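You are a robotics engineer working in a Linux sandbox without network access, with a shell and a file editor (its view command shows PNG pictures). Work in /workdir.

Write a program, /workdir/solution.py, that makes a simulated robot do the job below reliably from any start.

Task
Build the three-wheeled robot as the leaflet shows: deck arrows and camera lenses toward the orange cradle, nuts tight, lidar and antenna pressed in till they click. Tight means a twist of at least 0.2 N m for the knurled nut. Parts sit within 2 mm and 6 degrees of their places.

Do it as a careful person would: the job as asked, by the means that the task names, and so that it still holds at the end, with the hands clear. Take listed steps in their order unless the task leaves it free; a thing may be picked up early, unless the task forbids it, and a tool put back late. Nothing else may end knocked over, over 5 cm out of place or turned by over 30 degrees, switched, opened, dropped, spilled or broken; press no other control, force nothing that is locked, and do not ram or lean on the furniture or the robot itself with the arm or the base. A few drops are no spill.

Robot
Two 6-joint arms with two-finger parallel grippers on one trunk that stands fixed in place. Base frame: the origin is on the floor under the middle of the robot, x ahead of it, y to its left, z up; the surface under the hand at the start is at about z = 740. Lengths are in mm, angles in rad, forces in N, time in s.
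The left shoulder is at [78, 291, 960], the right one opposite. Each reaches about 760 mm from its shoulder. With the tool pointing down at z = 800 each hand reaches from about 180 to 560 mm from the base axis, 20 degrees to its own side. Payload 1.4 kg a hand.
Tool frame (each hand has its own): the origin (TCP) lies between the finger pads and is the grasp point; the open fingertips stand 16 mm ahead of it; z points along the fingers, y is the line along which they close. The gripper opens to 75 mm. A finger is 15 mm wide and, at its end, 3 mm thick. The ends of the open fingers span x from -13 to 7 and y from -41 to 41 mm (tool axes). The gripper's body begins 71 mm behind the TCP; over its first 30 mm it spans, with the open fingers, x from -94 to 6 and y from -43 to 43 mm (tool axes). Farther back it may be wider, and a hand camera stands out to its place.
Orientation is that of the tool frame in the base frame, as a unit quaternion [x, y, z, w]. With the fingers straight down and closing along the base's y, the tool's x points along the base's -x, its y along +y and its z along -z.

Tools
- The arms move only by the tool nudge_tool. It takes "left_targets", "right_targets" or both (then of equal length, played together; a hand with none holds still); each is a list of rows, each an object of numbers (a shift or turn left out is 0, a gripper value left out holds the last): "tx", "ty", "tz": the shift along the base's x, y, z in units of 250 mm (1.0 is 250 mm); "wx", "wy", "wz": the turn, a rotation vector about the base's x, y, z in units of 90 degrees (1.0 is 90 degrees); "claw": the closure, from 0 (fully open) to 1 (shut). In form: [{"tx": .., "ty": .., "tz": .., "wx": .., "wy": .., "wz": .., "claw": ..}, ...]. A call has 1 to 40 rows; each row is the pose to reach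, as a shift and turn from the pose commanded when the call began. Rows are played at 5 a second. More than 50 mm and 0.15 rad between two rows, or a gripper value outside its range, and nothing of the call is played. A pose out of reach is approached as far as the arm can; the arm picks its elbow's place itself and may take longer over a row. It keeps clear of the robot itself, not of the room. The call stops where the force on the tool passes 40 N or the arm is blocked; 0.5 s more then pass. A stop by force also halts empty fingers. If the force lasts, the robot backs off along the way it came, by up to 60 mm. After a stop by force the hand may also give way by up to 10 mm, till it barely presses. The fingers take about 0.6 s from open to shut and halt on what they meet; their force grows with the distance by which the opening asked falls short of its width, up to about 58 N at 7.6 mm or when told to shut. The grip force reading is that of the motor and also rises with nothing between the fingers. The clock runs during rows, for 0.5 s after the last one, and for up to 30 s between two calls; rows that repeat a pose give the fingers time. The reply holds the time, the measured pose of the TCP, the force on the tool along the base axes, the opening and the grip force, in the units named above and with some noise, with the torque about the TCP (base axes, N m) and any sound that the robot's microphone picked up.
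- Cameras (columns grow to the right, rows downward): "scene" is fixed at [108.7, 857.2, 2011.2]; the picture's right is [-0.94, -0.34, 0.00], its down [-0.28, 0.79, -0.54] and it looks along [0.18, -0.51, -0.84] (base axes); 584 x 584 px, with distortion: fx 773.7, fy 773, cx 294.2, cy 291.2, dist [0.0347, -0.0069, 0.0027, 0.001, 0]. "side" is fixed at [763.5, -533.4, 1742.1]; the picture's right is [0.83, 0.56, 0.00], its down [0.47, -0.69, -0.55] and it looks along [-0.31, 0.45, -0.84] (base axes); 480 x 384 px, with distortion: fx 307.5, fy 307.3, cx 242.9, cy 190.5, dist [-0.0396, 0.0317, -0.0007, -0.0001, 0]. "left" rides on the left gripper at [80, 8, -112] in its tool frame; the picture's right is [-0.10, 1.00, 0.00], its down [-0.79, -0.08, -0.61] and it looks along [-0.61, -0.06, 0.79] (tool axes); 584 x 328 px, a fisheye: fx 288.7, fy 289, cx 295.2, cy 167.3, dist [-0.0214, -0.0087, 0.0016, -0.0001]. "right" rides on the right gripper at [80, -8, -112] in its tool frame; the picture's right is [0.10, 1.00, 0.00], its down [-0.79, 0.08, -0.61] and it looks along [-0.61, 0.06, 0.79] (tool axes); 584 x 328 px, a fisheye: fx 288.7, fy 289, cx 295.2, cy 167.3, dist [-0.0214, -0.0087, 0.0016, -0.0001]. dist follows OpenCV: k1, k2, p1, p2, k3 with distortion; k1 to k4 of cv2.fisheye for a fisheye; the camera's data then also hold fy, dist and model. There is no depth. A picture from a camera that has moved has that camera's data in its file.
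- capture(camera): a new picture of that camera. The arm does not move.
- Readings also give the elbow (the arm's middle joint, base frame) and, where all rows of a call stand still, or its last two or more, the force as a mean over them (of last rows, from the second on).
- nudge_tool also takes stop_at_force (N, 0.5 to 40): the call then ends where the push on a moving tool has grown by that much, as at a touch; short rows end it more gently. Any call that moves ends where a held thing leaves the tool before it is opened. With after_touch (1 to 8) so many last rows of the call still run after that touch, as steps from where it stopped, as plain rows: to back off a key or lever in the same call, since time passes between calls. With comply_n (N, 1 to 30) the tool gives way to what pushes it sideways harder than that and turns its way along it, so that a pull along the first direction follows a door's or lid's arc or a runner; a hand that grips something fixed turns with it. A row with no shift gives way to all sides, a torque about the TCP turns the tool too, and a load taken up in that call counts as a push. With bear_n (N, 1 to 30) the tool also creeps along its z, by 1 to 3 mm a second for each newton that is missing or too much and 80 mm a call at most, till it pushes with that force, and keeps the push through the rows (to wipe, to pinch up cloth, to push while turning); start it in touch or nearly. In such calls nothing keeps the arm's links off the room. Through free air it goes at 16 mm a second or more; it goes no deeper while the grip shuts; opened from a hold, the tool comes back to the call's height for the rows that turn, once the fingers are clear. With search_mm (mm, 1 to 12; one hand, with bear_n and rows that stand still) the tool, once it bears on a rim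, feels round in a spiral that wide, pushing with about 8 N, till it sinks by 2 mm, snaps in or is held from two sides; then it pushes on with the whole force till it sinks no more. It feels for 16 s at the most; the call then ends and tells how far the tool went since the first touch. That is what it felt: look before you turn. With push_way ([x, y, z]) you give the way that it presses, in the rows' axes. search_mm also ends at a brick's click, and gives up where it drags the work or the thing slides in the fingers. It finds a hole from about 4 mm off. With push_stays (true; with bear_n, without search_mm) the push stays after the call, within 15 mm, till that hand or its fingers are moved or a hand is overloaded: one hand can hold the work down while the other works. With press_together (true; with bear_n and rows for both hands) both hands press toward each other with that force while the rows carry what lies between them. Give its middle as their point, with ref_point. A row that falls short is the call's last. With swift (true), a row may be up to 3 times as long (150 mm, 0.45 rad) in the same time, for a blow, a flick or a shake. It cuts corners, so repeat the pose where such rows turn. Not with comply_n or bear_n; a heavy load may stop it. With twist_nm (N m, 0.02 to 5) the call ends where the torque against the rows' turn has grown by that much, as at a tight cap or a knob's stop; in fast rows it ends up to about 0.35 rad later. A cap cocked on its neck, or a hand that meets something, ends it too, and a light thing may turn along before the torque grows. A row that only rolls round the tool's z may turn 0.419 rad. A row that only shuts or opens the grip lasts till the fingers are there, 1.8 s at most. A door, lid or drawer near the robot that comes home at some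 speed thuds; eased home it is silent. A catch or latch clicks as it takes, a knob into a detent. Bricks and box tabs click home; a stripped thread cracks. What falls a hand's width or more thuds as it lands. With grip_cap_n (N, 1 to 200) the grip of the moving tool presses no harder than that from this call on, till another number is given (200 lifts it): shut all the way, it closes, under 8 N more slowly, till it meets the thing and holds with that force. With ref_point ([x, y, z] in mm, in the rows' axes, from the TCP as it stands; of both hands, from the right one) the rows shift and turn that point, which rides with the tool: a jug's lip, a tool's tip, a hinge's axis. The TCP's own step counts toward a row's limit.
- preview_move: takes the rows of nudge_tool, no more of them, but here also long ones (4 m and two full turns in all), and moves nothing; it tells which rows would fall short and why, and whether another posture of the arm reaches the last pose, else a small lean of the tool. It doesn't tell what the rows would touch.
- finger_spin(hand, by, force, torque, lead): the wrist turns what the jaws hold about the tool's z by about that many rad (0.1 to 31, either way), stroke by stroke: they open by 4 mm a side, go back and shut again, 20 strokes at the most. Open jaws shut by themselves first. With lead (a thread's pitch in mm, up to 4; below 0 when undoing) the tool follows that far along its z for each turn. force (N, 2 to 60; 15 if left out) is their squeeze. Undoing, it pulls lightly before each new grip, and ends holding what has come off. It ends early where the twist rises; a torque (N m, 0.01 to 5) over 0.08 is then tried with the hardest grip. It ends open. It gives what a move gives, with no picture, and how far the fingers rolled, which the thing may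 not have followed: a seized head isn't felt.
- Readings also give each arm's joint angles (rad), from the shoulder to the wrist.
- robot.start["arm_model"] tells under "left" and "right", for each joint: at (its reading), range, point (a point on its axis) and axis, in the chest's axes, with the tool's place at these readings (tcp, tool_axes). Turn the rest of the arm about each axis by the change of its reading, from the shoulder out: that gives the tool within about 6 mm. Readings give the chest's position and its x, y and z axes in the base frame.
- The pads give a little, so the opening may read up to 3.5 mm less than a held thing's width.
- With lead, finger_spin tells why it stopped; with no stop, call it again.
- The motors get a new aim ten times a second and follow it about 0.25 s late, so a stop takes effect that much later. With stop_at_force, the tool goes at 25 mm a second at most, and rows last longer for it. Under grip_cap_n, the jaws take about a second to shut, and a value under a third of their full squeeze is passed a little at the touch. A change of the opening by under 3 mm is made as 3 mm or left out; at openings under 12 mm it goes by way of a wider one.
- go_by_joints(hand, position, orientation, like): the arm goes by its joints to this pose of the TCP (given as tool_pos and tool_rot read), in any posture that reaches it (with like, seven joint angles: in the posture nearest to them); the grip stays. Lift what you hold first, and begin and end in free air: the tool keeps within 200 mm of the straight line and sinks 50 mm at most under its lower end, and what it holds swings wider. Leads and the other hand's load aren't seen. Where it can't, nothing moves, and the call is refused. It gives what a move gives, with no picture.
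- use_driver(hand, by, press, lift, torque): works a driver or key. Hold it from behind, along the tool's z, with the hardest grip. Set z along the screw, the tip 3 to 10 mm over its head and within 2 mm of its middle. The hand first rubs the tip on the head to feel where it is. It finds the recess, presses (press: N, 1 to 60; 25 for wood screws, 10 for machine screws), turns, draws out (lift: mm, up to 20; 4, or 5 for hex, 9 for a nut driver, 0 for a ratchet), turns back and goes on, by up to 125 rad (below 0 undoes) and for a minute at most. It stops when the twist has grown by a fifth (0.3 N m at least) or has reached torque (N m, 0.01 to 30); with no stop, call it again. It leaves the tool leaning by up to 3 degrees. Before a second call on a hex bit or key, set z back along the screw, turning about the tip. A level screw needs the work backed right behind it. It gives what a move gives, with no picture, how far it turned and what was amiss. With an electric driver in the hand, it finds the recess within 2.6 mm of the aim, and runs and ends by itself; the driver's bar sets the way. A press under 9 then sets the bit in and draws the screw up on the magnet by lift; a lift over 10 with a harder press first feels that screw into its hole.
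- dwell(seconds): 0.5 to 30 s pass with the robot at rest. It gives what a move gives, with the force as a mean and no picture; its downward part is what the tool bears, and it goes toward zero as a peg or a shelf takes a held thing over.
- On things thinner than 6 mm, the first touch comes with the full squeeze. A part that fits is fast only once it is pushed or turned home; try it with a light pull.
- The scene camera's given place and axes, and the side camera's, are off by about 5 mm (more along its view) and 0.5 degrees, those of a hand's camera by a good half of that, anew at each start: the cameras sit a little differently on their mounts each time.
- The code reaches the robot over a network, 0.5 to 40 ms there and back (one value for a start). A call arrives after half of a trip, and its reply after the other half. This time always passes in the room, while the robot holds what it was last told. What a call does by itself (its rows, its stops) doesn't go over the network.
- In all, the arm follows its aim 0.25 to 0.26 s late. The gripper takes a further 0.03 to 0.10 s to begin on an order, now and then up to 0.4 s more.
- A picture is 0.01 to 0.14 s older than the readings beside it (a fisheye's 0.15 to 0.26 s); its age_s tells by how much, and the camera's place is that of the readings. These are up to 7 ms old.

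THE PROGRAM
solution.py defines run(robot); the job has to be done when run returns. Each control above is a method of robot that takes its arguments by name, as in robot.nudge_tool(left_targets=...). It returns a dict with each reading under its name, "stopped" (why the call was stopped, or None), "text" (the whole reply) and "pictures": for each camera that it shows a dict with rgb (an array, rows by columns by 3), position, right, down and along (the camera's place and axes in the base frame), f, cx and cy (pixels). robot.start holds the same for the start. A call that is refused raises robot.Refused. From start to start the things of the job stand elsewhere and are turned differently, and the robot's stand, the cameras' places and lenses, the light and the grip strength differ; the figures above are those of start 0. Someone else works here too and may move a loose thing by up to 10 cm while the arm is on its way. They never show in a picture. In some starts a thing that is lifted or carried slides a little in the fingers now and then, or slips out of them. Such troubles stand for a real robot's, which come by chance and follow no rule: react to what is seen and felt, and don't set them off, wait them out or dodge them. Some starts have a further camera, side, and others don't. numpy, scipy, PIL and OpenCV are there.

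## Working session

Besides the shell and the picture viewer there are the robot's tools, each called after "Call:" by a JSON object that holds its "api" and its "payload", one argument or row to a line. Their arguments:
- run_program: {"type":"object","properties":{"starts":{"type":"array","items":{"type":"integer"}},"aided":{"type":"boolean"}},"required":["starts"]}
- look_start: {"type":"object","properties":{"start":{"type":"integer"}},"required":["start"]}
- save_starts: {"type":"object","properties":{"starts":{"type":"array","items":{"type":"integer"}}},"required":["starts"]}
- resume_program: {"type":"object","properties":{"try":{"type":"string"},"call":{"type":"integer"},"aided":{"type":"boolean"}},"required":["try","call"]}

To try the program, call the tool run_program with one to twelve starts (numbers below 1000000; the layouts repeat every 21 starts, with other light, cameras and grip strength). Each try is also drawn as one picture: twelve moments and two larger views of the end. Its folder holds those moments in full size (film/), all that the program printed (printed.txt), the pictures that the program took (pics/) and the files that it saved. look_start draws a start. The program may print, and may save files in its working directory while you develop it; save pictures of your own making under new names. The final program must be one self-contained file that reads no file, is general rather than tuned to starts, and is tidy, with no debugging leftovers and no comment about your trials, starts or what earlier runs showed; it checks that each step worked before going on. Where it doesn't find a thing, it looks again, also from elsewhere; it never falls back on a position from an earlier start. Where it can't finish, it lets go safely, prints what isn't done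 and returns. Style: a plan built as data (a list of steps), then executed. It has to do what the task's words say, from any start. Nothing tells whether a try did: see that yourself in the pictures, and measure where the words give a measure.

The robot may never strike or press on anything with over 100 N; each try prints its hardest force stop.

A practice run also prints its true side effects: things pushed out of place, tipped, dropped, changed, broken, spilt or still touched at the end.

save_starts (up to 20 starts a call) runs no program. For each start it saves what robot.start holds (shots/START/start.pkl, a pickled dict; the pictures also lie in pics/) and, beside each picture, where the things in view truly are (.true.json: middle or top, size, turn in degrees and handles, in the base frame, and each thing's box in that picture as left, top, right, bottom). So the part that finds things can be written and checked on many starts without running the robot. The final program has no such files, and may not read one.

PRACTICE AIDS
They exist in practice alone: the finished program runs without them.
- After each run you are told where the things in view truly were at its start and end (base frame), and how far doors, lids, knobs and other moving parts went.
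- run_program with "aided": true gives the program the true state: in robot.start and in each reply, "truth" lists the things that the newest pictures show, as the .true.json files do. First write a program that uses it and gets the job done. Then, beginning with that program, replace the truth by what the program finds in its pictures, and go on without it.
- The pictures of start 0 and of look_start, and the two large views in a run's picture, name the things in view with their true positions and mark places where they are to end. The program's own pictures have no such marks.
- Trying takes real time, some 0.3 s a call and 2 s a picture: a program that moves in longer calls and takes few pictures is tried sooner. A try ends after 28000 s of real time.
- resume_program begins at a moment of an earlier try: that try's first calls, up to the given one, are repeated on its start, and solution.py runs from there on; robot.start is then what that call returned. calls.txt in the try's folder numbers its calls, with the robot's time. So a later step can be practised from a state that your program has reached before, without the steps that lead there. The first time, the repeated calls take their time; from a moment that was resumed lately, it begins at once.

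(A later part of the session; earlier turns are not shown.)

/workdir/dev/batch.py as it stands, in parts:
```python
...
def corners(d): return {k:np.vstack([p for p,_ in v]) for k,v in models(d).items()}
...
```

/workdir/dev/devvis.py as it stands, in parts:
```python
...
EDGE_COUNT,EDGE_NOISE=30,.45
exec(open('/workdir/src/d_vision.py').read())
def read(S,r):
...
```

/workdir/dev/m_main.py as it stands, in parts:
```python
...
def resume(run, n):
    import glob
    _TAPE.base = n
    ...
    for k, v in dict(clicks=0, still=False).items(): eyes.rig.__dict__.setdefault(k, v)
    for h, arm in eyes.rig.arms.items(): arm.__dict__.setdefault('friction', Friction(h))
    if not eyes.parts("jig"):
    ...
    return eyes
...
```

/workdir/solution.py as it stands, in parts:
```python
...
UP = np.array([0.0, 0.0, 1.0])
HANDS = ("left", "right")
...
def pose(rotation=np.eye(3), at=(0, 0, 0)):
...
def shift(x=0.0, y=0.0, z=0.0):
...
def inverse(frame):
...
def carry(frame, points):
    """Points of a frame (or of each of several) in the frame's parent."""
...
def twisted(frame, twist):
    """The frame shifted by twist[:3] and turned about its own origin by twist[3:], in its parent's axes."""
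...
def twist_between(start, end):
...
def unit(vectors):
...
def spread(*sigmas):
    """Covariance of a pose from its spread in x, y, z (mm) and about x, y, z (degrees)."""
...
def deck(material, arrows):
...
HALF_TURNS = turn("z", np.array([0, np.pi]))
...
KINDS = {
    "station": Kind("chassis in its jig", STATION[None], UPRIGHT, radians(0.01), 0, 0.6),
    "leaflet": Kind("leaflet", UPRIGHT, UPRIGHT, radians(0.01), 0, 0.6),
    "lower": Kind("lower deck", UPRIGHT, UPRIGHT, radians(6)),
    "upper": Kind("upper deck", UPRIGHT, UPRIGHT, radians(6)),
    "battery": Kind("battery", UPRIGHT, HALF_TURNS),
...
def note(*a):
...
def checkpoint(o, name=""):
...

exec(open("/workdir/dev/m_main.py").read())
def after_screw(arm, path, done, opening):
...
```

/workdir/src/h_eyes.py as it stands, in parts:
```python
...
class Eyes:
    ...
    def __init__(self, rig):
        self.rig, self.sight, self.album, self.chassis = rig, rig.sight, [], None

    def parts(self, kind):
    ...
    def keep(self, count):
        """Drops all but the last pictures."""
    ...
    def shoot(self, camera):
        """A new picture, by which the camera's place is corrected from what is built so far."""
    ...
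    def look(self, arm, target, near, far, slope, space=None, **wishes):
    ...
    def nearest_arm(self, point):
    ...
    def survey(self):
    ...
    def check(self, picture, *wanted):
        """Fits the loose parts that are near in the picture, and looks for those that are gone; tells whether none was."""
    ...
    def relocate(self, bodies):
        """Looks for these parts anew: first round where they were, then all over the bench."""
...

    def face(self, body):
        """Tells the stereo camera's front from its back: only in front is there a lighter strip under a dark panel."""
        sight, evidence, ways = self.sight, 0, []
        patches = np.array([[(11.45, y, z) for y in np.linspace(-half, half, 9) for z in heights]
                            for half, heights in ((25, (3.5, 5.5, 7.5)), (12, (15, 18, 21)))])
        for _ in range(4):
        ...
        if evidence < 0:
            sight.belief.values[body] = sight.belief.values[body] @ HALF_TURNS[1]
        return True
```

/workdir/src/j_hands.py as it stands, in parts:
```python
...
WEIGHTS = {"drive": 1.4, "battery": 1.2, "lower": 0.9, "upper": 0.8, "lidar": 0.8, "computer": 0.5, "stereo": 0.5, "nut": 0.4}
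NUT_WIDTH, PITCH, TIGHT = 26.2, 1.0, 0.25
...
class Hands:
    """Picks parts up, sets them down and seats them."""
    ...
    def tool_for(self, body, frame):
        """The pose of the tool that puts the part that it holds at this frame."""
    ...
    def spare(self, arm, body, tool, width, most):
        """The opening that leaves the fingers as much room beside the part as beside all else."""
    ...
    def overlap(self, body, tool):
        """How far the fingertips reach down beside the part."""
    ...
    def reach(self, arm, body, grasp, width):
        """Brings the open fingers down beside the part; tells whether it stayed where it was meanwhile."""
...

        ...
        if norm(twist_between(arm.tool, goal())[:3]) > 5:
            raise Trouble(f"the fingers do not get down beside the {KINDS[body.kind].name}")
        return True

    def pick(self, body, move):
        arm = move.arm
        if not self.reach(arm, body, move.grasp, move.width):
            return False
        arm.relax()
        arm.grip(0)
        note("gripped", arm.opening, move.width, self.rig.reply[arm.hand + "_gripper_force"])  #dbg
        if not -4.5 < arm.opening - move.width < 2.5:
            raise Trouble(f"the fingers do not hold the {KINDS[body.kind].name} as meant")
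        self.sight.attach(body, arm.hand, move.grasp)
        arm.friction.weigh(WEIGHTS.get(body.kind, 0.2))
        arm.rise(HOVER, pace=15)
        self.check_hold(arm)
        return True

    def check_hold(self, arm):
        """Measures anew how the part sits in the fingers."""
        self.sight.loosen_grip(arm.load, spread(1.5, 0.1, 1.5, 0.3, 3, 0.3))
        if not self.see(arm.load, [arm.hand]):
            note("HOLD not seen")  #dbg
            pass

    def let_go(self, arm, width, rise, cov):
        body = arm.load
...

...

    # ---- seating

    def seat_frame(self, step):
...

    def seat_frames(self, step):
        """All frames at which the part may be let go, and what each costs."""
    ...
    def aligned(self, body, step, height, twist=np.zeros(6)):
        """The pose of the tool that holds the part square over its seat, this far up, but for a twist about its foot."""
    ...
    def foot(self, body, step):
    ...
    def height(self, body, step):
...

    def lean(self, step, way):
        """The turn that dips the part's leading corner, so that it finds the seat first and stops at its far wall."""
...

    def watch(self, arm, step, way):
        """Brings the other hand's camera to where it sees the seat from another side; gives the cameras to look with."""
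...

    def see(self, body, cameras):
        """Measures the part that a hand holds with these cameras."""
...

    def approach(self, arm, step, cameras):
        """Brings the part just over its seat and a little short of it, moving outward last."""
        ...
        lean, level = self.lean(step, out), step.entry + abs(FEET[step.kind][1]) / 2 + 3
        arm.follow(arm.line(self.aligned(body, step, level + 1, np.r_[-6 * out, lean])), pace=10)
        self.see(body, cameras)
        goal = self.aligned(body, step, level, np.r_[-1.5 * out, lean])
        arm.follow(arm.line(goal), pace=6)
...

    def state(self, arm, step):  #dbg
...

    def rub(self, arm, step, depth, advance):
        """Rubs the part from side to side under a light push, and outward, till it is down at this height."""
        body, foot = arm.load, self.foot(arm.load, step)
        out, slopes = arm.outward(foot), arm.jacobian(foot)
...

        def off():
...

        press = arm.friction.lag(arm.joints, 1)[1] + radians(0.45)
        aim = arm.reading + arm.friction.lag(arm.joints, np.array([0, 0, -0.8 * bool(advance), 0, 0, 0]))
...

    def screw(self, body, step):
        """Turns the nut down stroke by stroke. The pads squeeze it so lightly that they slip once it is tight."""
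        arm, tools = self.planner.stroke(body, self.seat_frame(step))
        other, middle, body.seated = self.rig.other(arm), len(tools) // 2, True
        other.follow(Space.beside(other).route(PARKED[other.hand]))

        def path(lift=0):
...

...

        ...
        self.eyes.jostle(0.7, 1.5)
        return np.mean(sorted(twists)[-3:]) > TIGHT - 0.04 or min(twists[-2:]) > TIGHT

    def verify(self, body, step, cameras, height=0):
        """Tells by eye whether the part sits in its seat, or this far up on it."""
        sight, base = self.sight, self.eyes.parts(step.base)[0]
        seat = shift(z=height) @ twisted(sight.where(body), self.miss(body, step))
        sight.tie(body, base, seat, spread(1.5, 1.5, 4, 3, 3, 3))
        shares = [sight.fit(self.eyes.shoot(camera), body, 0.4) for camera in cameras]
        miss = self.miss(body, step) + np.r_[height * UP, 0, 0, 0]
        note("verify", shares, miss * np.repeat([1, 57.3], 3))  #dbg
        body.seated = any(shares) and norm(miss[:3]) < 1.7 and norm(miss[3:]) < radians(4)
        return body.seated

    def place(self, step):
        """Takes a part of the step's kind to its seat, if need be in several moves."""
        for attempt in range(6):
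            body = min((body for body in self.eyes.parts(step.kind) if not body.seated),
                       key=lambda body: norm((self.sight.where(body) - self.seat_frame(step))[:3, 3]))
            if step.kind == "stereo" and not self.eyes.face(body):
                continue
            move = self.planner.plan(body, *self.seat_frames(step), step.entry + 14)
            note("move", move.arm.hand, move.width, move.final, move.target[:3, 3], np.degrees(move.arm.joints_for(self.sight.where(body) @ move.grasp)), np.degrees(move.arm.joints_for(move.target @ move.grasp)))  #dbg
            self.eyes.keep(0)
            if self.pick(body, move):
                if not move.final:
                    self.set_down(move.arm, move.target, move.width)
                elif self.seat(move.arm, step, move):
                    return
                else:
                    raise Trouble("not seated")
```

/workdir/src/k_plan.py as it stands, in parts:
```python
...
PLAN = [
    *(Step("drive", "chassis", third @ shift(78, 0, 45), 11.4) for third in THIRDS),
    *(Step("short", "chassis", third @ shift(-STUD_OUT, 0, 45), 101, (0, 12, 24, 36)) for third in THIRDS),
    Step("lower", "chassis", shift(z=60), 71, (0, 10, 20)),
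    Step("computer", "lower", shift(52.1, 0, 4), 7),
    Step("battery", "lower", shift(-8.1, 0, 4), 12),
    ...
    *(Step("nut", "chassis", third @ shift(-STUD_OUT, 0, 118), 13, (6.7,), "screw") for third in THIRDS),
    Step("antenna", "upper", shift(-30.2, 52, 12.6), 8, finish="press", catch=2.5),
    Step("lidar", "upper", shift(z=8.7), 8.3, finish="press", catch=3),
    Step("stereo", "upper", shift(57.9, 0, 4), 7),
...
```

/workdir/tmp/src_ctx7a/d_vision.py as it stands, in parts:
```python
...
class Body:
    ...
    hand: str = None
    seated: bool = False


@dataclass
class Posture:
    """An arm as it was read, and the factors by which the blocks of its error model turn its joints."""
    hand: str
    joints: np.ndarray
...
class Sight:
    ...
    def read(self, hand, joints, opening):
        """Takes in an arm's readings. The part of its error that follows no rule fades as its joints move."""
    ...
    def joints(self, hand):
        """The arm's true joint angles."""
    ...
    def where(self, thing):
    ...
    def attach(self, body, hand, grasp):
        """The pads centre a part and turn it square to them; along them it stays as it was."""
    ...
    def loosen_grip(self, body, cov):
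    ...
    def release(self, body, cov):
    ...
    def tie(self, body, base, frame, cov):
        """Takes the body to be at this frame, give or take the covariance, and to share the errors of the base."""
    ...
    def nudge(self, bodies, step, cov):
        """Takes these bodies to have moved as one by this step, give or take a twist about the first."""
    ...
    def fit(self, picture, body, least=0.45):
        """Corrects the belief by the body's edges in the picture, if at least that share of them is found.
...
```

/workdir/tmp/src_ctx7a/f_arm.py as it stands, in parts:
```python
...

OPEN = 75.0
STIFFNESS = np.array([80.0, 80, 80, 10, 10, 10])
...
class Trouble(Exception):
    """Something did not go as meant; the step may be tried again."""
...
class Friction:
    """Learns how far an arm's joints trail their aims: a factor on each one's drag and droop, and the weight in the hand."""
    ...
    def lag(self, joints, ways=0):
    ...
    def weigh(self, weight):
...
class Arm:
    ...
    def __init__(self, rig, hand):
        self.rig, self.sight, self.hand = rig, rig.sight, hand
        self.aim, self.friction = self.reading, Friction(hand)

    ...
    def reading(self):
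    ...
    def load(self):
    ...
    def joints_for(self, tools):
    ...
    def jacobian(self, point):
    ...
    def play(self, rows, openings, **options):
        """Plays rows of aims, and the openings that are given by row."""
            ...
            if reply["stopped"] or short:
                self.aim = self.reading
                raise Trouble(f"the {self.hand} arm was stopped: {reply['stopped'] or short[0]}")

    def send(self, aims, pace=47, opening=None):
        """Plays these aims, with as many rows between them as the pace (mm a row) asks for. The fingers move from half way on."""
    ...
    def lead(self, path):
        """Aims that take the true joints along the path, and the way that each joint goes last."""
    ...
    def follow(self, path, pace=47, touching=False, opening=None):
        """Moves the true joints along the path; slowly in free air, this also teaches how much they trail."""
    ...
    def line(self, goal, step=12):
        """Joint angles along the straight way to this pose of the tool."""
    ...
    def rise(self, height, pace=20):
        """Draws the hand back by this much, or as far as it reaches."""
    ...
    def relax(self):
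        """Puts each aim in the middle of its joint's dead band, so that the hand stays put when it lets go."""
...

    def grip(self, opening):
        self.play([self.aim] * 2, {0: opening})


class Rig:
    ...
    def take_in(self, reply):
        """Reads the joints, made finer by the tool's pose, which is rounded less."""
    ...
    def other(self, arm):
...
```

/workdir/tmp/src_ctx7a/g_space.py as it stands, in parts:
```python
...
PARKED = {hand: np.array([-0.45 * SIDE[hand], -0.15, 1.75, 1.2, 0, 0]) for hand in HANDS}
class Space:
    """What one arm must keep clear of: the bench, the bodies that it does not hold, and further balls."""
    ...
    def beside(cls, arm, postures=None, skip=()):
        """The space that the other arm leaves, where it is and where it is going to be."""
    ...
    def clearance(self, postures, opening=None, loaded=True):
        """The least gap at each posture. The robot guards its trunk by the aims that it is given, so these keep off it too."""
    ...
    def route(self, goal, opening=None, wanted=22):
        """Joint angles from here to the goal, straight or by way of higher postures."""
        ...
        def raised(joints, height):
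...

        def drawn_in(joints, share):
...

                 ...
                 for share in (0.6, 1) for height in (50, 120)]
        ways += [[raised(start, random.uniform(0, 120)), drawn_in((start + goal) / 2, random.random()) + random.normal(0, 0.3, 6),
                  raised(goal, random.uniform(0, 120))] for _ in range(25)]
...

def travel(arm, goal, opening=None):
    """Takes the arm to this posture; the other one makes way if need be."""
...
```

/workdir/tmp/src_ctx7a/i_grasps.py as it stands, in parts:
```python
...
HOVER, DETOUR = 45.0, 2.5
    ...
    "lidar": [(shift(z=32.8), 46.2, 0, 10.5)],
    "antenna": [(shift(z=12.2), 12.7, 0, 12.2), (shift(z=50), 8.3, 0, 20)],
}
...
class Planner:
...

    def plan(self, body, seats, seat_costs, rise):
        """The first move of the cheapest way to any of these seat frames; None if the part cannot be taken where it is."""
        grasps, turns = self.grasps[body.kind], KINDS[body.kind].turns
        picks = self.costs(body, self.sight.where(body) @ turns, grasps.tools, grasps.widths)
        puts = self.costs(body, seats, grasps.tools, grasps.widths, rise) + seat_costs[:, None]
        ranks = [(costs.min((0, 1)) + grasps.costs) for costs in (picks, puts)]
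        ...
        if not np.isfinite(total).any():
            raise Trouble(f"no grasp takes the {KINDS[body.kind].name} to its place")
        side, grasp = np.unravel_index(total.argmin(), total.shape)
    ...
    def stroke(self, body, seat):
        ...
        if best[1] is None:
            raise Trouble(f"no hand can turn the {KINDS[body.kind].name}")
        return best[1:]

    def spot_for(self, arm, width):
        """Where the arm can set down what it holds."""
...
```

```bash
cd /workdir; cat > tmp/ed.py <<'E'
def sub(f,a,b):
    f='/workdir/src/'+f if '/' not in f else f
    s=open(f).read(); assert s.count(a)==1,(f,s.count(a),a); open(f,'w').write(s.replace(a,b))
def between(f,a,b,new):
    f='/workdir/src/'+f if '/' not in f else f
    s=open(f).read(); i=s.index(a); j=s.index(b,i) if b else len(s); open(f,'w').write(s[:i]+new+s[j:])
E
python - <<'E'
exec(open('/workdir/tmp/ed.py').read())
J='j_hands.py'
between(J,'    def pick(self','    def let_go(','''    def pick(self, body, move):
        """Grips the part; tells whether it stayed where it was till then."""
        arm = move.arm
        if not self.reach(arm, body, move.grasp, move.width):
            return False
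        arm.relax()
        arm.grip(0)
        note("gripped", arm.opening, move.width, self.rig.reply[arm.hand + "_gripper_force"])  #dbg
        if not max(SHUT, move.width - 4.5) < arm.opening < move.width + 2.5:
            raise Trouble(f"the fingers do not hold the {body.name} as meant")
        self.sight.attach(body, arm.hand, move.grasp)
        arm.friction.weigh(WEIGHTS.get(body.kind, 0.2))
        return True

    def check_hold(self, arm):
        """Measures anew how the part sits in the fingers."""
        self.sight.loosen_grip(arm.load, spread(1.5, 0.1, 1.5, 0.3, 3, 0.3))
        self.see(arm, [arm.hand])

''')
between(J,'    def let_go(','    # ---- seating','''    def let_go(self, arm, rise, cov):
        body = arm.load
        opening = self.spare(arm, body, arm.tool, arm.opening, 5)
        arm.relax()
        self.sight.release(body, cov)
        arm.friction.weigh(0)
        arm.grip(opening)
        arm.rise(max(rise, self.overlap(body, arm.tool) + 8))

    def set_down(self, arm, frame):
        body = arm.load
        travel(arm, arm.joints_for(shift(z=HOVER) @ self.tool_for(body, frame)))
        self.check_hold(arm)
        arm.follow(arm.line(shift(z=6) @ self.tool_for(body, frame)), pace=20)
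        arm.follow(arm.line(shift(z=-4) @ self.tool_for(body, frame), 4), pace=5, touching=True)
        note("set down", twist_between(self.sight.where(body), frame) * np.repeat([1, 57.3], 3))  #dbg
        self.let_go(arm, HOVER, spread(2, 2, 2, 3, 3, 3))
        self.eyes.check(self.eyes.shoot(arm.hand), body)

''')
sub(J,'''    def lean(self, step, way):''','''    def engaged(self, body, step):
        """Whether the part is in its seat or on its stud, if not all the way down."""
        miss = self.miss(body, step)
        return norm(miss[:2]) < 4 and -4 < -miss[2] < step.entry - 2 and norm(miss[3:]) < radians(10)

    def lean(self, step, way):''')
between(J,'    def see(self','    def approach(','''    def see(self, arm, cameras):
        """Measures the part that the hand holds with these cameras, allowing for its having slid if it is not where it was."""
        if arm.opening < SHUT:
            raise Trouble(f"the {arm.load.name} has slipped out of the fingers")
        pictures = [self.eyes.shoot(camera) for camera in cameras]
        for doubt in (spread(0.4, 0.1, 0.4, 0.3, 1, 0.3), spread(3, 0.5, 3, 2, 6, 2), spread(7, 1, 7, 3, 18, 3)):
            self.sight.loosen_grip(arm.load, doubt)
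            shares = [self.sight.fit(picture, arm.load, 0.42) for picture in pictures]
            if 0 not in shares or max(share or 0 for share in shares) > 0.55:
                return
        note("HOLD not seen", shares)  #dbg

''')
sub(J,'''pace=10)
        self.see(body, cameras)
        goal''','''pace=10)
        self.see(arm, cameras)
        goal''')
between(J,'    def rub(self','        body, foot = arm.load','''    def rub(self, arm, step, level, depth, advance):
        """Rubs the part from side to side under a light push, and outward, till it sinks this deep under the level it rides on."""
''')
between(J,'        press = arm.friction.lag(arm.joints, 1)[1]','    def screw(','''        press, clicks = arm.friction.lag(arm.joints, 1)[1] + radians(0.45), self.rig.clicks
        aim = arm.reading + arm.friction.lag(arm.joints, np.array([0, 0, -0.8 * bool(advance), 0, 0, 0]))
        aim += slopes[2] * -2 / 1000 / STIFFNESS - off()[1] * across
        swing, last, heights = 7, off(), [self.height(body, step)]
        for count in range(24):
            aloft = bool(advance) and heights[-1] > level + 0.5
            if aloft and count > 3 and heights[-3] - heights[-1] < 0.5:
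                level, aloft, press = heights[-1], False, press - radians(0.24)
            press += radians(0.12) * (aloft and count > 0)
            fall = np.clip(heights[-1] - level - 0.5, 0, 6) if aloft else 1.5 * (heights[-1] < step.entry - 1.8)
            aim[1] = arm.reading[1] + press + fall / -ways[2, 1]
            aim += outward * advance * (np.clip(-2.5 - last[0], 0, 2) + (not aloft))
            arm.send([aim + (-1) ** count * swing * across + (-1) ** (count // 2) * radians(2) * about * (not aloft)], pace=4)
            now = off()
            heights.append(self.height(body, step))
            note("  rub", count, self.state(arm, step), "swing", swing, "lag", np.degrees(arm.aim - arm.reading))  #dbg
            if heights[-1] < level - depth or self.rig.clicks > clicks:
                return True
            if now[0] > 3 or not advance and count > 4:
                break
            swing, last = np.clip(swing + 0.4 * (5.5 - abs(now[1] - last[1])) * (count > 0), 4, 15), now
        return False

    def insert(self, arm, step, move):
        """Carries the part over its seat and gets it started there; gives the cameras that see this."""
        body, drop = arm.load, (move.target - self.seat_frame(step))[2, 3]
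        way = arm.joints_for(shift(z=np.linspace(step.entry + 14 - drop, 0, 4)) @ self.tool_for(body, move.target))
        if not np.isfinite(way).all():
            raise Trouble(f"the {body.name} is not held so that it reaches its seat")
        travel(arm, way[0])
        self.check_hold(arm)
        cameras = self.watch(arm, step, way[1:])
        for attempt in range(4):
            self.approach(arm, step, cameras)
            caught = self.rub(arm, step, step.entry, step.catch, 0.6)
            self.eyes.jostle(0.3, 0.5)
            if caught:
                return cameras
            self.see(arm, cameras); note("missed", self.state(arm, step))  #dbg
            arm.follow(arm.line(shift(z=step.entry + 8 - self.height(body, step)) @ arm.tool), pace=8, touching=True)
            self.see(arm, cameras)
        raise Trouble(f"the {body.name} does not go into its seat")

    def lower(self, arm, step, height):
        """Straightens the part and slides it down its seat to this height."""
        body = arm.load
        for attempt in range(3):
            arm.follow(arm.line(self.aligned(body, step, height - 4), 6), pace=8, touching=True)
            note("down", self.state(arm, step), self.height(body, step), "to", height)  #dbg
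            if self.height(body, step) < height + 2.5 or self.rub(arm, step, height + 2.5, 0, 0):
                return

    def press(self, arm, point, clicks):
        """Pushes straight down at this point, harder and harder, till there have been more than so many clicks."""
        park(self.rig.other(arm))
        push = -arm.jacobian(point)[2] / 1000 / STIFFNESS
        start = arm.reading + arm.friction.lag(arm.joints, np.sign(push) * (abs(push) > 2e-4))
        for force in (5, 11, 17, 23, 28, 32, 35):
            if self.rig.clicks == clicks:
                arm.send([start + push * force] * 2, pace=12)
                note("press", force, arm.tool[:3, 3], "F", self.rig.reply[arm.hand + "_force"], self.rig.reply[arm.hand + "_ft_torque"], "lag", np.degrees(arm.aim - arm.reading), self.rig.clicks - clicks)  #dbg
        arm.send([start], pace=20)

    def push(self, arm, body, clicks):
        """Presses on the part's top with the tips of the shut fingers."""
        arm.grip(0)
        top = carry(self.sight.where(body), (0, 0, body.shape.corners[:, 2].max()))
        tool = pose(arm.tool[:3, :3], top) @ shift(-1, 0, -15)
        arm.follow(arm.line(shift(z=8) @ tool), pace=15)
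        arm.follow(arm.line(shift(z=-4) @ tool, 4), pace=6, touching=True)
        self.press(arm, top, clicks)
        arm.rise(HOVER)

''')
sub(J,'''        other, middle, body.seated = self.rig.other(arm), len(tools) // 2, True
        other.follow(Space.beside(other).route(PARKED[other.hand]))
''','''        middle = len(tools) // 2
        park(self.rig.other(arm))
''')
sub(J,'''        return np.mean(sorted(twists)[-3:]) > TIGHT - 0.04 or min(twists[-2:]) > TIGHT
''','''        if min(twists[-2:]) < TIGHT and np.mean(sorted(twists)[-3:]) < TIGHT - 0.04:
            raise Trouble(f"the {body.name} does not get tight")
        self.verify(body, step, [arm.hand])
''')
between(J,'    def verify(',None,'''    def verify(self, body, step, cameras, height=0):
        """Checks by eye, if need be from more sides, that the part sits in its seat or this far up on it."""
        sight, eyes, views = self.sight, self.eyes, []
        seat = inverse(self.seat_frame(step)) @ shift(z=height) @ twisted(sight.where(body), self.miss(body, step))
        pictures, body.seated = [eyes.shoot(camera) for camera in cameras], False
        for doubt in (1, 1, 3):
            sight.tie(body, eyes.parts(step.base)[0], self.seat_frame(step) @ seat, doubt ** 2 * spread(1.5, 1.5, 4, 3, 3, 3))
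            shares = [sight.fit(picture, body, 0.4) for picture in pictures]
            miss = self.miss(body, step) + np.r_[height * UP, 0, 0, 0]
            note("verify", shares, miss * np.repeat([1, 57.3], 3))  #dbg
            if any(shares) and norm(miss[:3]) < 1.7 and norm(miss[3:]) < radians(4.5):
                body.seated = True
                return
            if doubt == 1:
                target = carry(self.seat_frame(step), body.shape.middle)
                views += [unit(sight.where(picture)[:3, 2] * (1, 1, 0)) for picture in pictures[len(views):]]
                pictures.append(eyes.look(eyes.nearest_arm(target), target, 170, 300, 40, unlike=views))
        if not any(shares):
            eyes.relocate([body])
        raise Trouble(f"the {body.name} does not sit right")

    # ---- whole steps

    def choose(self, step, whim):
        """The nearest loose part of the step's kind that can be taken, with its first move."""
        bodies = [body for body in self.eyes.parts(step.kind) if not body.seated]
        if not bodies:
            self.eyes.survey()
            raise Trouble(f"the {KINDS[step.kind].name} was not to be seen")
        bodies.sort(key=lambda body: norm((self.sight.where(body) - self.seat_frame(step))[:3, 3]))
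        for body in bodies:
            if move := self.planner.plan(body, *self.seat_frames(step), step.entry + 14, whim):
                return body, move
        raise Trouble(f"no hand gets hold of the {KINDS[step.kind].name}")

    def advance(self, step, clicks, whim):
        """Makes the next move toward the step's end; tells whether that is reached."""
        self.eyes.keep(0)
        if step.kind == "stereo" and not self.eyes.face():
            return False
        body, move = self.choose(step, whim)
        note("move", move.arm.hand, move.width, move.final, move.target[:3, 3], np.degrees(move.arm.joints_for(self.sight.where(body) @ move.grasp)), np.degrees(move.arm.joints_for(move.target @ move.grasp)))  #dbg
        arm, engaged, cameras = move.arm, self.engaged(body, step), [move.arm.hand]
        drop = (move.target - self.seat_frame(step))[2, 3]
        if engaged and step.finish == "screw":
            self.screw(body, step)
            return True
        if not self.pick(body, move):
            return False
        if not engaged:
            arm.rise(HOVER, pace=15)
            self.check_hold(arm)
            if not move.final:
                self.set_down(arm, move.target)
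                return False
            cameras = self.insert(arm, step, move)
        if step.finish != "screw":
            self.lower(arm, step, drop)
        if step.finish == "press":
            self.press(arm, self.foot(body, step), clicks)
        self.let_go(arm, max(step.entry + 12 - drop, 30), np.zeros((6, 6)))
        if step.finish == "push" and self.rig.clicks == clicks:
            self.push(arm, body, clicks)
        if step.finish in ("press", "push"):
            if self.rig.clicks == clicks:
                raise Trouble(f"the {body.name} does not click")
            cameras = [arm.hand]
        self.verify(body, step, cameras, drop * (step.finish == "screw"))
        if step.finish == "screw":
            self.screw(body, step)
        return True

    def recover(self, step):
        """Leaves both hands empty and in free air, and every part's place known."""
        for arm in sorted(self.rig.arms.values(), key=lambda arm: not arm.load):
            body = arm.load
            if body:
                arm.grip(0)
            if body and arm.opening > SHUT:
                if self.engaged(body, step):
                    self.let_go(arm, step.entry + 12, spread(1, 1, 3, 2, 2, 2))
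                else:
                    arm.rise(HOVER, pace=15)
                    arm.reset()
                    self.check_hold(arm)
                    self.set_down(arm, self.planner.spot_for(arm))
            elif body:
                near = norm(self.miss(body, step)[:2]) < 15
                self.sight.release(body, spread(3, 3, 3, 5, 5, 5))
                arm.friction.weigh(0)
                arm.rise(HOVER)
                arm.reset()
                if near:
                    self.verify(body, step, [arm.hand], step.drops[0])
                    body.seated = False
                else:
                    self.eyes.relocate([body])
            elif Space(arm).clearance(arm.joints[None])[0] < 15:
                arm.grip(min(arm.opening + 8, OPEN))
                arm.rise(HOVER)
            arm.reset()

    def place(self, step):
        """Takes a part of the step's kind to its seat, if need be in several moves and after mishaps."""
        clicks, mishaps, sound = self.rig.clicks, 0, True
        for _ in range(16):
            try:
                if not sound:
                    self.recover(step)
                sound = True
                if self.advance(step, clicks, min(mishaps, 3)):
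                    return
            except (Trouble, self.rig.robot.Refused) as trouble:
                print(f"Trying again: {trouble}.")
                note("TROUBLE", trouble)  #dbg
                mishaps, sound = mishaps + 1, False
                if mishaps > globals().get("MAX_MISHAPS", 99): break  #dbg
        raise Trouble(f"the {KINDS[step.kind].name} could not be fitted")
''')
sub(J,'''the fingers do not get down beside the {KINDS[body.kind].name}''','''the fingers do not get down beside the {body.name}''')
sub('d_vision.py','''    seated: bool = False

''','''    seated: bool = False

    @property
    def name(self):
        return KINDS[self.kind].name

''')
A='f_arm.py'
sub(A,'OPEN = 75.0','OPEN, SHUT = 75.0, 1.0')
sub(A,'''        self.aim, self.friction = self.reading, Friction(hand)''','''        self.aim, self.friction, self.stopped = self.reading, Friction(hand), False''')
sub(A,'''                self.aim = self.reading
                raise''','''                self.aim, self.stopped = self.reading, True
                raise''')
sub(A,'''    def grip(self, opening):''','''    def reset(self):
        """Makes the aim known again after a stop, by sending the arm to where it is."""
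        if self.stopped:
            reply, aim = self.rig.reply, self.reading
            with suppress(self.rig.robot.Refused):
                self.rig.take_in(self.rig.robot.go_by_joints(hand=self.hand, position=list(reply[self.hand + "_tool_pos"]),
                                                             orientation=list(reply[self.hand + "_tool_rot"]),
                                                             like=list(reply[self.hand + "_joint angles"])))
                self.aim, self.stopped = aim, False

    def grip(self, opening):''')
G='g_space.py'
sub(G,'''        ways += [[raised(start, random.uniform(0, 120))''','''        ways += [[start + (aside, -0.1, 0, 0, 0, 0), drawn_in(start, 0.7) + (aside, 0, 0, 0, 0, 0), raised(goal, 100)] for aside in (-0.25, 0.25)]
        ways += [[raised(start, random.uniform(0, 120))''')
sub(G,'''def travel(arm''','''def park(arm):
    if abs(arm.joints - PARKED[arm.hand]).max() > 0.1:
        arm.follow(Space.beside(arm).route(PARKED[arm.hand]))


def travel(arm''')
sub(G,'''        other.follow(Space.beside(other).route(PARKED[other.hand]))
''','''        park(other)
''')
I='i_grasps.py'
sub(I,'''    "antenna": [(shift(z=12.2), 12.7, 0, 12.2), (shift(z=50), 8.3, 0, 20)],''','''    "antenna": [(shift(z=48), 8.3, 0, 20)],''')
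sub(I,'''    def plan(self, body, seats, seat_costs, rise):
        """The first move of the cheapest way to any of these seat frames; None if the part cannot be taken where it is."""
        grasps, turns = self.grasps[body.kind], KINDS[body.kind].turns
        picks = self.costs(body, self.sight.where(body) @ turns, grasps.tools, grasps.widths)
''','''    def plan(self, body, seats, seat_costs, rise, whim):
        """The first move of the cheapest way to any of these seat frames; None if the part cannot be taken where it is.

        The costs of the picks are blurred by the whim, so that a further try is not the same as the last.
        """
        grasps, turns = self.grasps[body.kind], KINDS[body.kind].turns
        picks = self.costs(body, self.sight.where(body) @ turns, grasps.tools, grasps.widths)
        picks += whim * self.sight.random.random(picks.shape) + whim * self.sight.random.random((2, 1, 1))
''')
sub(I,'no grasp takes the {KINDS[body.kind].name} to','no grasp takes the {body.name} to')
sub(I,'no hand can turn the {KINDS[body.kind].name}','no hand can turn the {body.name}')
between(I,'    def spot_for(',None,'''    def spot_for(self, arm):
        """Where the arm can set down what it holds."""
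        body = arm.load
        spots, spot_costs = self.spots(body)
        frames, grasp = spots.reshape(-1, 4, 4), inverse(self.sight.belief.values[body])
        for careful in (True, False):
            costs = self.costs(body, frames, grasp[None], np.array([arm.opening]), careful=careful)[HANDS.index(arm.hand), :, 0]
            if np.isfinite(costs).any():
                return frames[(costs + spot_costs.repeat(spots.shape[1])).argmin()]
        raise Trouble(f"there is no place to set the {body.name} down")
''')
H='h_eyes.py'
sub(H,'''    def face(self, body):
        """Tells the stereo camera's front from its back: only in front is there a lighter strip under a dark panel."""
        sight, evidence, ways = self.sight, 0, []
''','''    def face(self, body):
        """Tells the stereo camera's front from its back by the lighter strip under its lenses, and whether it stayed in place."""
        sight, evidence, ways = self.sight, 0, []
''')
sub(H,'''            sight.belief.values[body] = sight.belief.values[body] @ HALF_TURNS[1]
''','''            sight.belief.values[body] = sight.belief.values[body] @ HALF_TURNS[1]
        self.faced.append(body)
''')
sub(H,'''self.rig, self.sight, self.album, self.chassis = rig, rig.sight, [], None''','''self.rig, self.sight, self.album, self.chassis, self.faced = rig, rig.sight, [], None, []''')
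sub(J,'''        if step.kind == "stereo" and not self.eyes.face():
            return False
''','''        if step.kind == "stereo" and not all(body in self.eyes.faced or self.eyes.face(body) for body in self.eyes.parts("stereo")):
            return False
''')
K='k_plan.py'
sub(K,'''shift(-30.2, 52, 12.6), 8, finish="press", catch=2.5),''','''shift(-30.2, 52, 12.6), 8, (2,), "press", 3),''')
sub(K,'''8.3, finish="press", catch=3),''','''8.3, (2,), "push", 3),''')
M='/workdir/dev/m_main.py'
sub(M,"arm.__dict__.setdefault('friction', Friction(h))","arm.__dict__.setdefault('friction', Friction(h)); arm.__dict__.setdefault('stopped', False)\n    eyes.__dict__.setdefault('faced', [])")
E
cat > dev/m_x3.py <<'E'
exec(open("/workdir/dev/m_main.py").read())
MAX_MISHAPS = 1
def after_screw(arm, path, done, opening):
    rig = arm.rig
    M = lambda: (rig.reply[arm.hand + "_ft_torque"][2], arm.opening, rig.reply[arm.hand + "_gripper_force"], np.degrees(arm.aim - arm.reading))
    for k in range(3):
        rig.take_in(rig.robot.dwell(seconds=1)); note("dwell", M())
    P = path()
    arm.swing(P[done - 1::-1], opening)
    arm.grip(0); note("regrip", M())
    for u in np.arange(1, 9) / 6:
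        arm.play(arm.lead([P[0] + u * (P[1] - P[0])])[0], {}); note("fwd", u * 15, M())
    arm.swing(P[2:4], opening)
    arm.grip(0); note("regrip", M())
    for u in np.arange(1, 13) / 6:
        arm.play(arm.lead([P[3] + u * (P[2] - P[3])])[0], {}); note("back", u * 15, M())
    arm.swing(P[done:done + 1], opening)
def dev_main(robot):
    eyes = resume("013", 41); hands = Hands(eyes); rig = eyes.rig; deck = eyes.parts("upper")[0]; deck.seated = True
    arm = rig.arms["right"]
    def probe():
        for d in (0.05, -0.05):
            arm.follow([arm.joints + d], 15); note("probe", np.degrees(arm.aim - arm.reading))
    probe(); arm.stopped = True; q = arm.reading; arm.reset(); note("reset", arm.stopped, np.degrees(arm.reading - q)); probe()
    jostle = eyes.jostle
    def both(a, b): rig.sight.nudge([deck] + [p for p in rig.sight.bodies if p.seated and p is not deck and p.kind != "nut"], np.zeros(3), spread(3, 3, .1, .1, .1, 3))
    for k in (17, 16, 18, 13):
        note("=== STEP", k)
        eyes.jostle = both if k != 13 else jostle
        if k == 13:
            for p in rig.sight.bodies: p.seated = False
        try: hands.place(PLAN[k])
        except Trouble as t:
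            note("GAVE UP", t)
            for arm in rig.arms.values():
                if arm.load: hands.let_go(arm, 50, spread(2, 2, 2, 3, 3, 3))
        del eyes.jostle; checkpoint(eyes)
E
python dev/build.py dev/m_x3.py; python -m pyflakes solution.py 2>/dev/null | head
```

```text
built 2511 lines
```

Call:
{"api": "resume_program", "payload": {
  "try": "013_start14",
  "call": 41,
  "aided": true
}}

```text
start 14: the program ran to its end; ended at 657 s after 356 calls; force stops 0; side effects: none; picture: runs/026_start14/film.png
truly, at the start (base frame, mm): drive unit middle [234.0, 364.0, 761.0], turned 76.0 degrees; drive unit middle [471.0, 480.0, 761.0], turned 135.0 degrees; drive unit middle [291.0, 170.0, 771.0], turned 180.0 degrees; short spacer middle [285.0, -45.0, 755.0], turned 93.0 degrees; short spacer middle [311.0, 111.0, 755.0], turned -38.0 degrees; short spacer middle [242.0, -422.0, 761.0], turned 21.0 degrees; long spacer middle [352.0, -408.0, 765.0], turned -141.0 degrees; long spacer middle [352.0, -506.0, 765.0], turned -76.0 degrees; long spacer middle [359.0, -247.0, 765.0], turned -102.0 degrees; lower deck middle [470.0, 215.0, 760.0], turned -90.0 degrees; upper deck middle [470.0, -255.0, 761.0], turned -90.0 degrees; robot battery middle [606.0, 350.0, 755.0], turned 71.0 degrees; robot computer middle [348.0, 308.0, 751.0], turned 92.0 degrees; stereo camera middle [292.0, -389.0, 754.0], turned -100.0 degrees; knurled nut middle [575.0, -485.0, 748.0], turned 81.0 degrees; knurled nut middle [435.0, -371.0, 748.0], turned 6.0 degrees
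truly, at the end (base frame, mm): drive unit middle [234.0, 364.0, 761.0], turned 76.0 degrees; drive unit middle [471.0, 480.0, 761.0], turned 135.0 degrees; drive unit middle [291.0, 170.0, 771.0], turned 180.0 degrees; short spacer middle [285.0, -45.0, 755.0], turned 93.0 degrees; short spacer middle [311.0, 111.0, 755.0], turned -38.0 degrees; short spacer middle [242.0, -422.0, 761.0], turned 21.0 degrees; long spacer middle [352.0, -408.0, 765.0], turned -141.0 degrees; long spacer middle [352.0, -506.0, 765.0], turned -76.0 degrees; long spacer middle [359.0, -247.0, 765.0], turned -102.0 degrees; lower deck middle [470.0, 215.0, 760.0], turned -90.0 degrees; upper deck middle [471.0, -257.0, 761.0], turned -93.0 degrees; robot battery middle [606.0, 350.0, 755.0], turned 71.0 degrees; robot computer middle [348.0, 308.0, 751.0], turned 92.0 degrees; stereo camera middle [413.0, -255.0, 770.0], turned -93.0 degrees; knurled nut middle [575.0, -485.0, 748.0], turned 81.0 degrees; knurled nut middle [491.0, -18.0, 867.0], turned -29.0 degrees
Trying again: the lidar does not click.
Trying again: the lidar does not click.
Trying again: the fingers do not get down beside the antenna.
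Trying again: the antenna does not click.
calls 356 pics 46 real 516s in calls 488s
```

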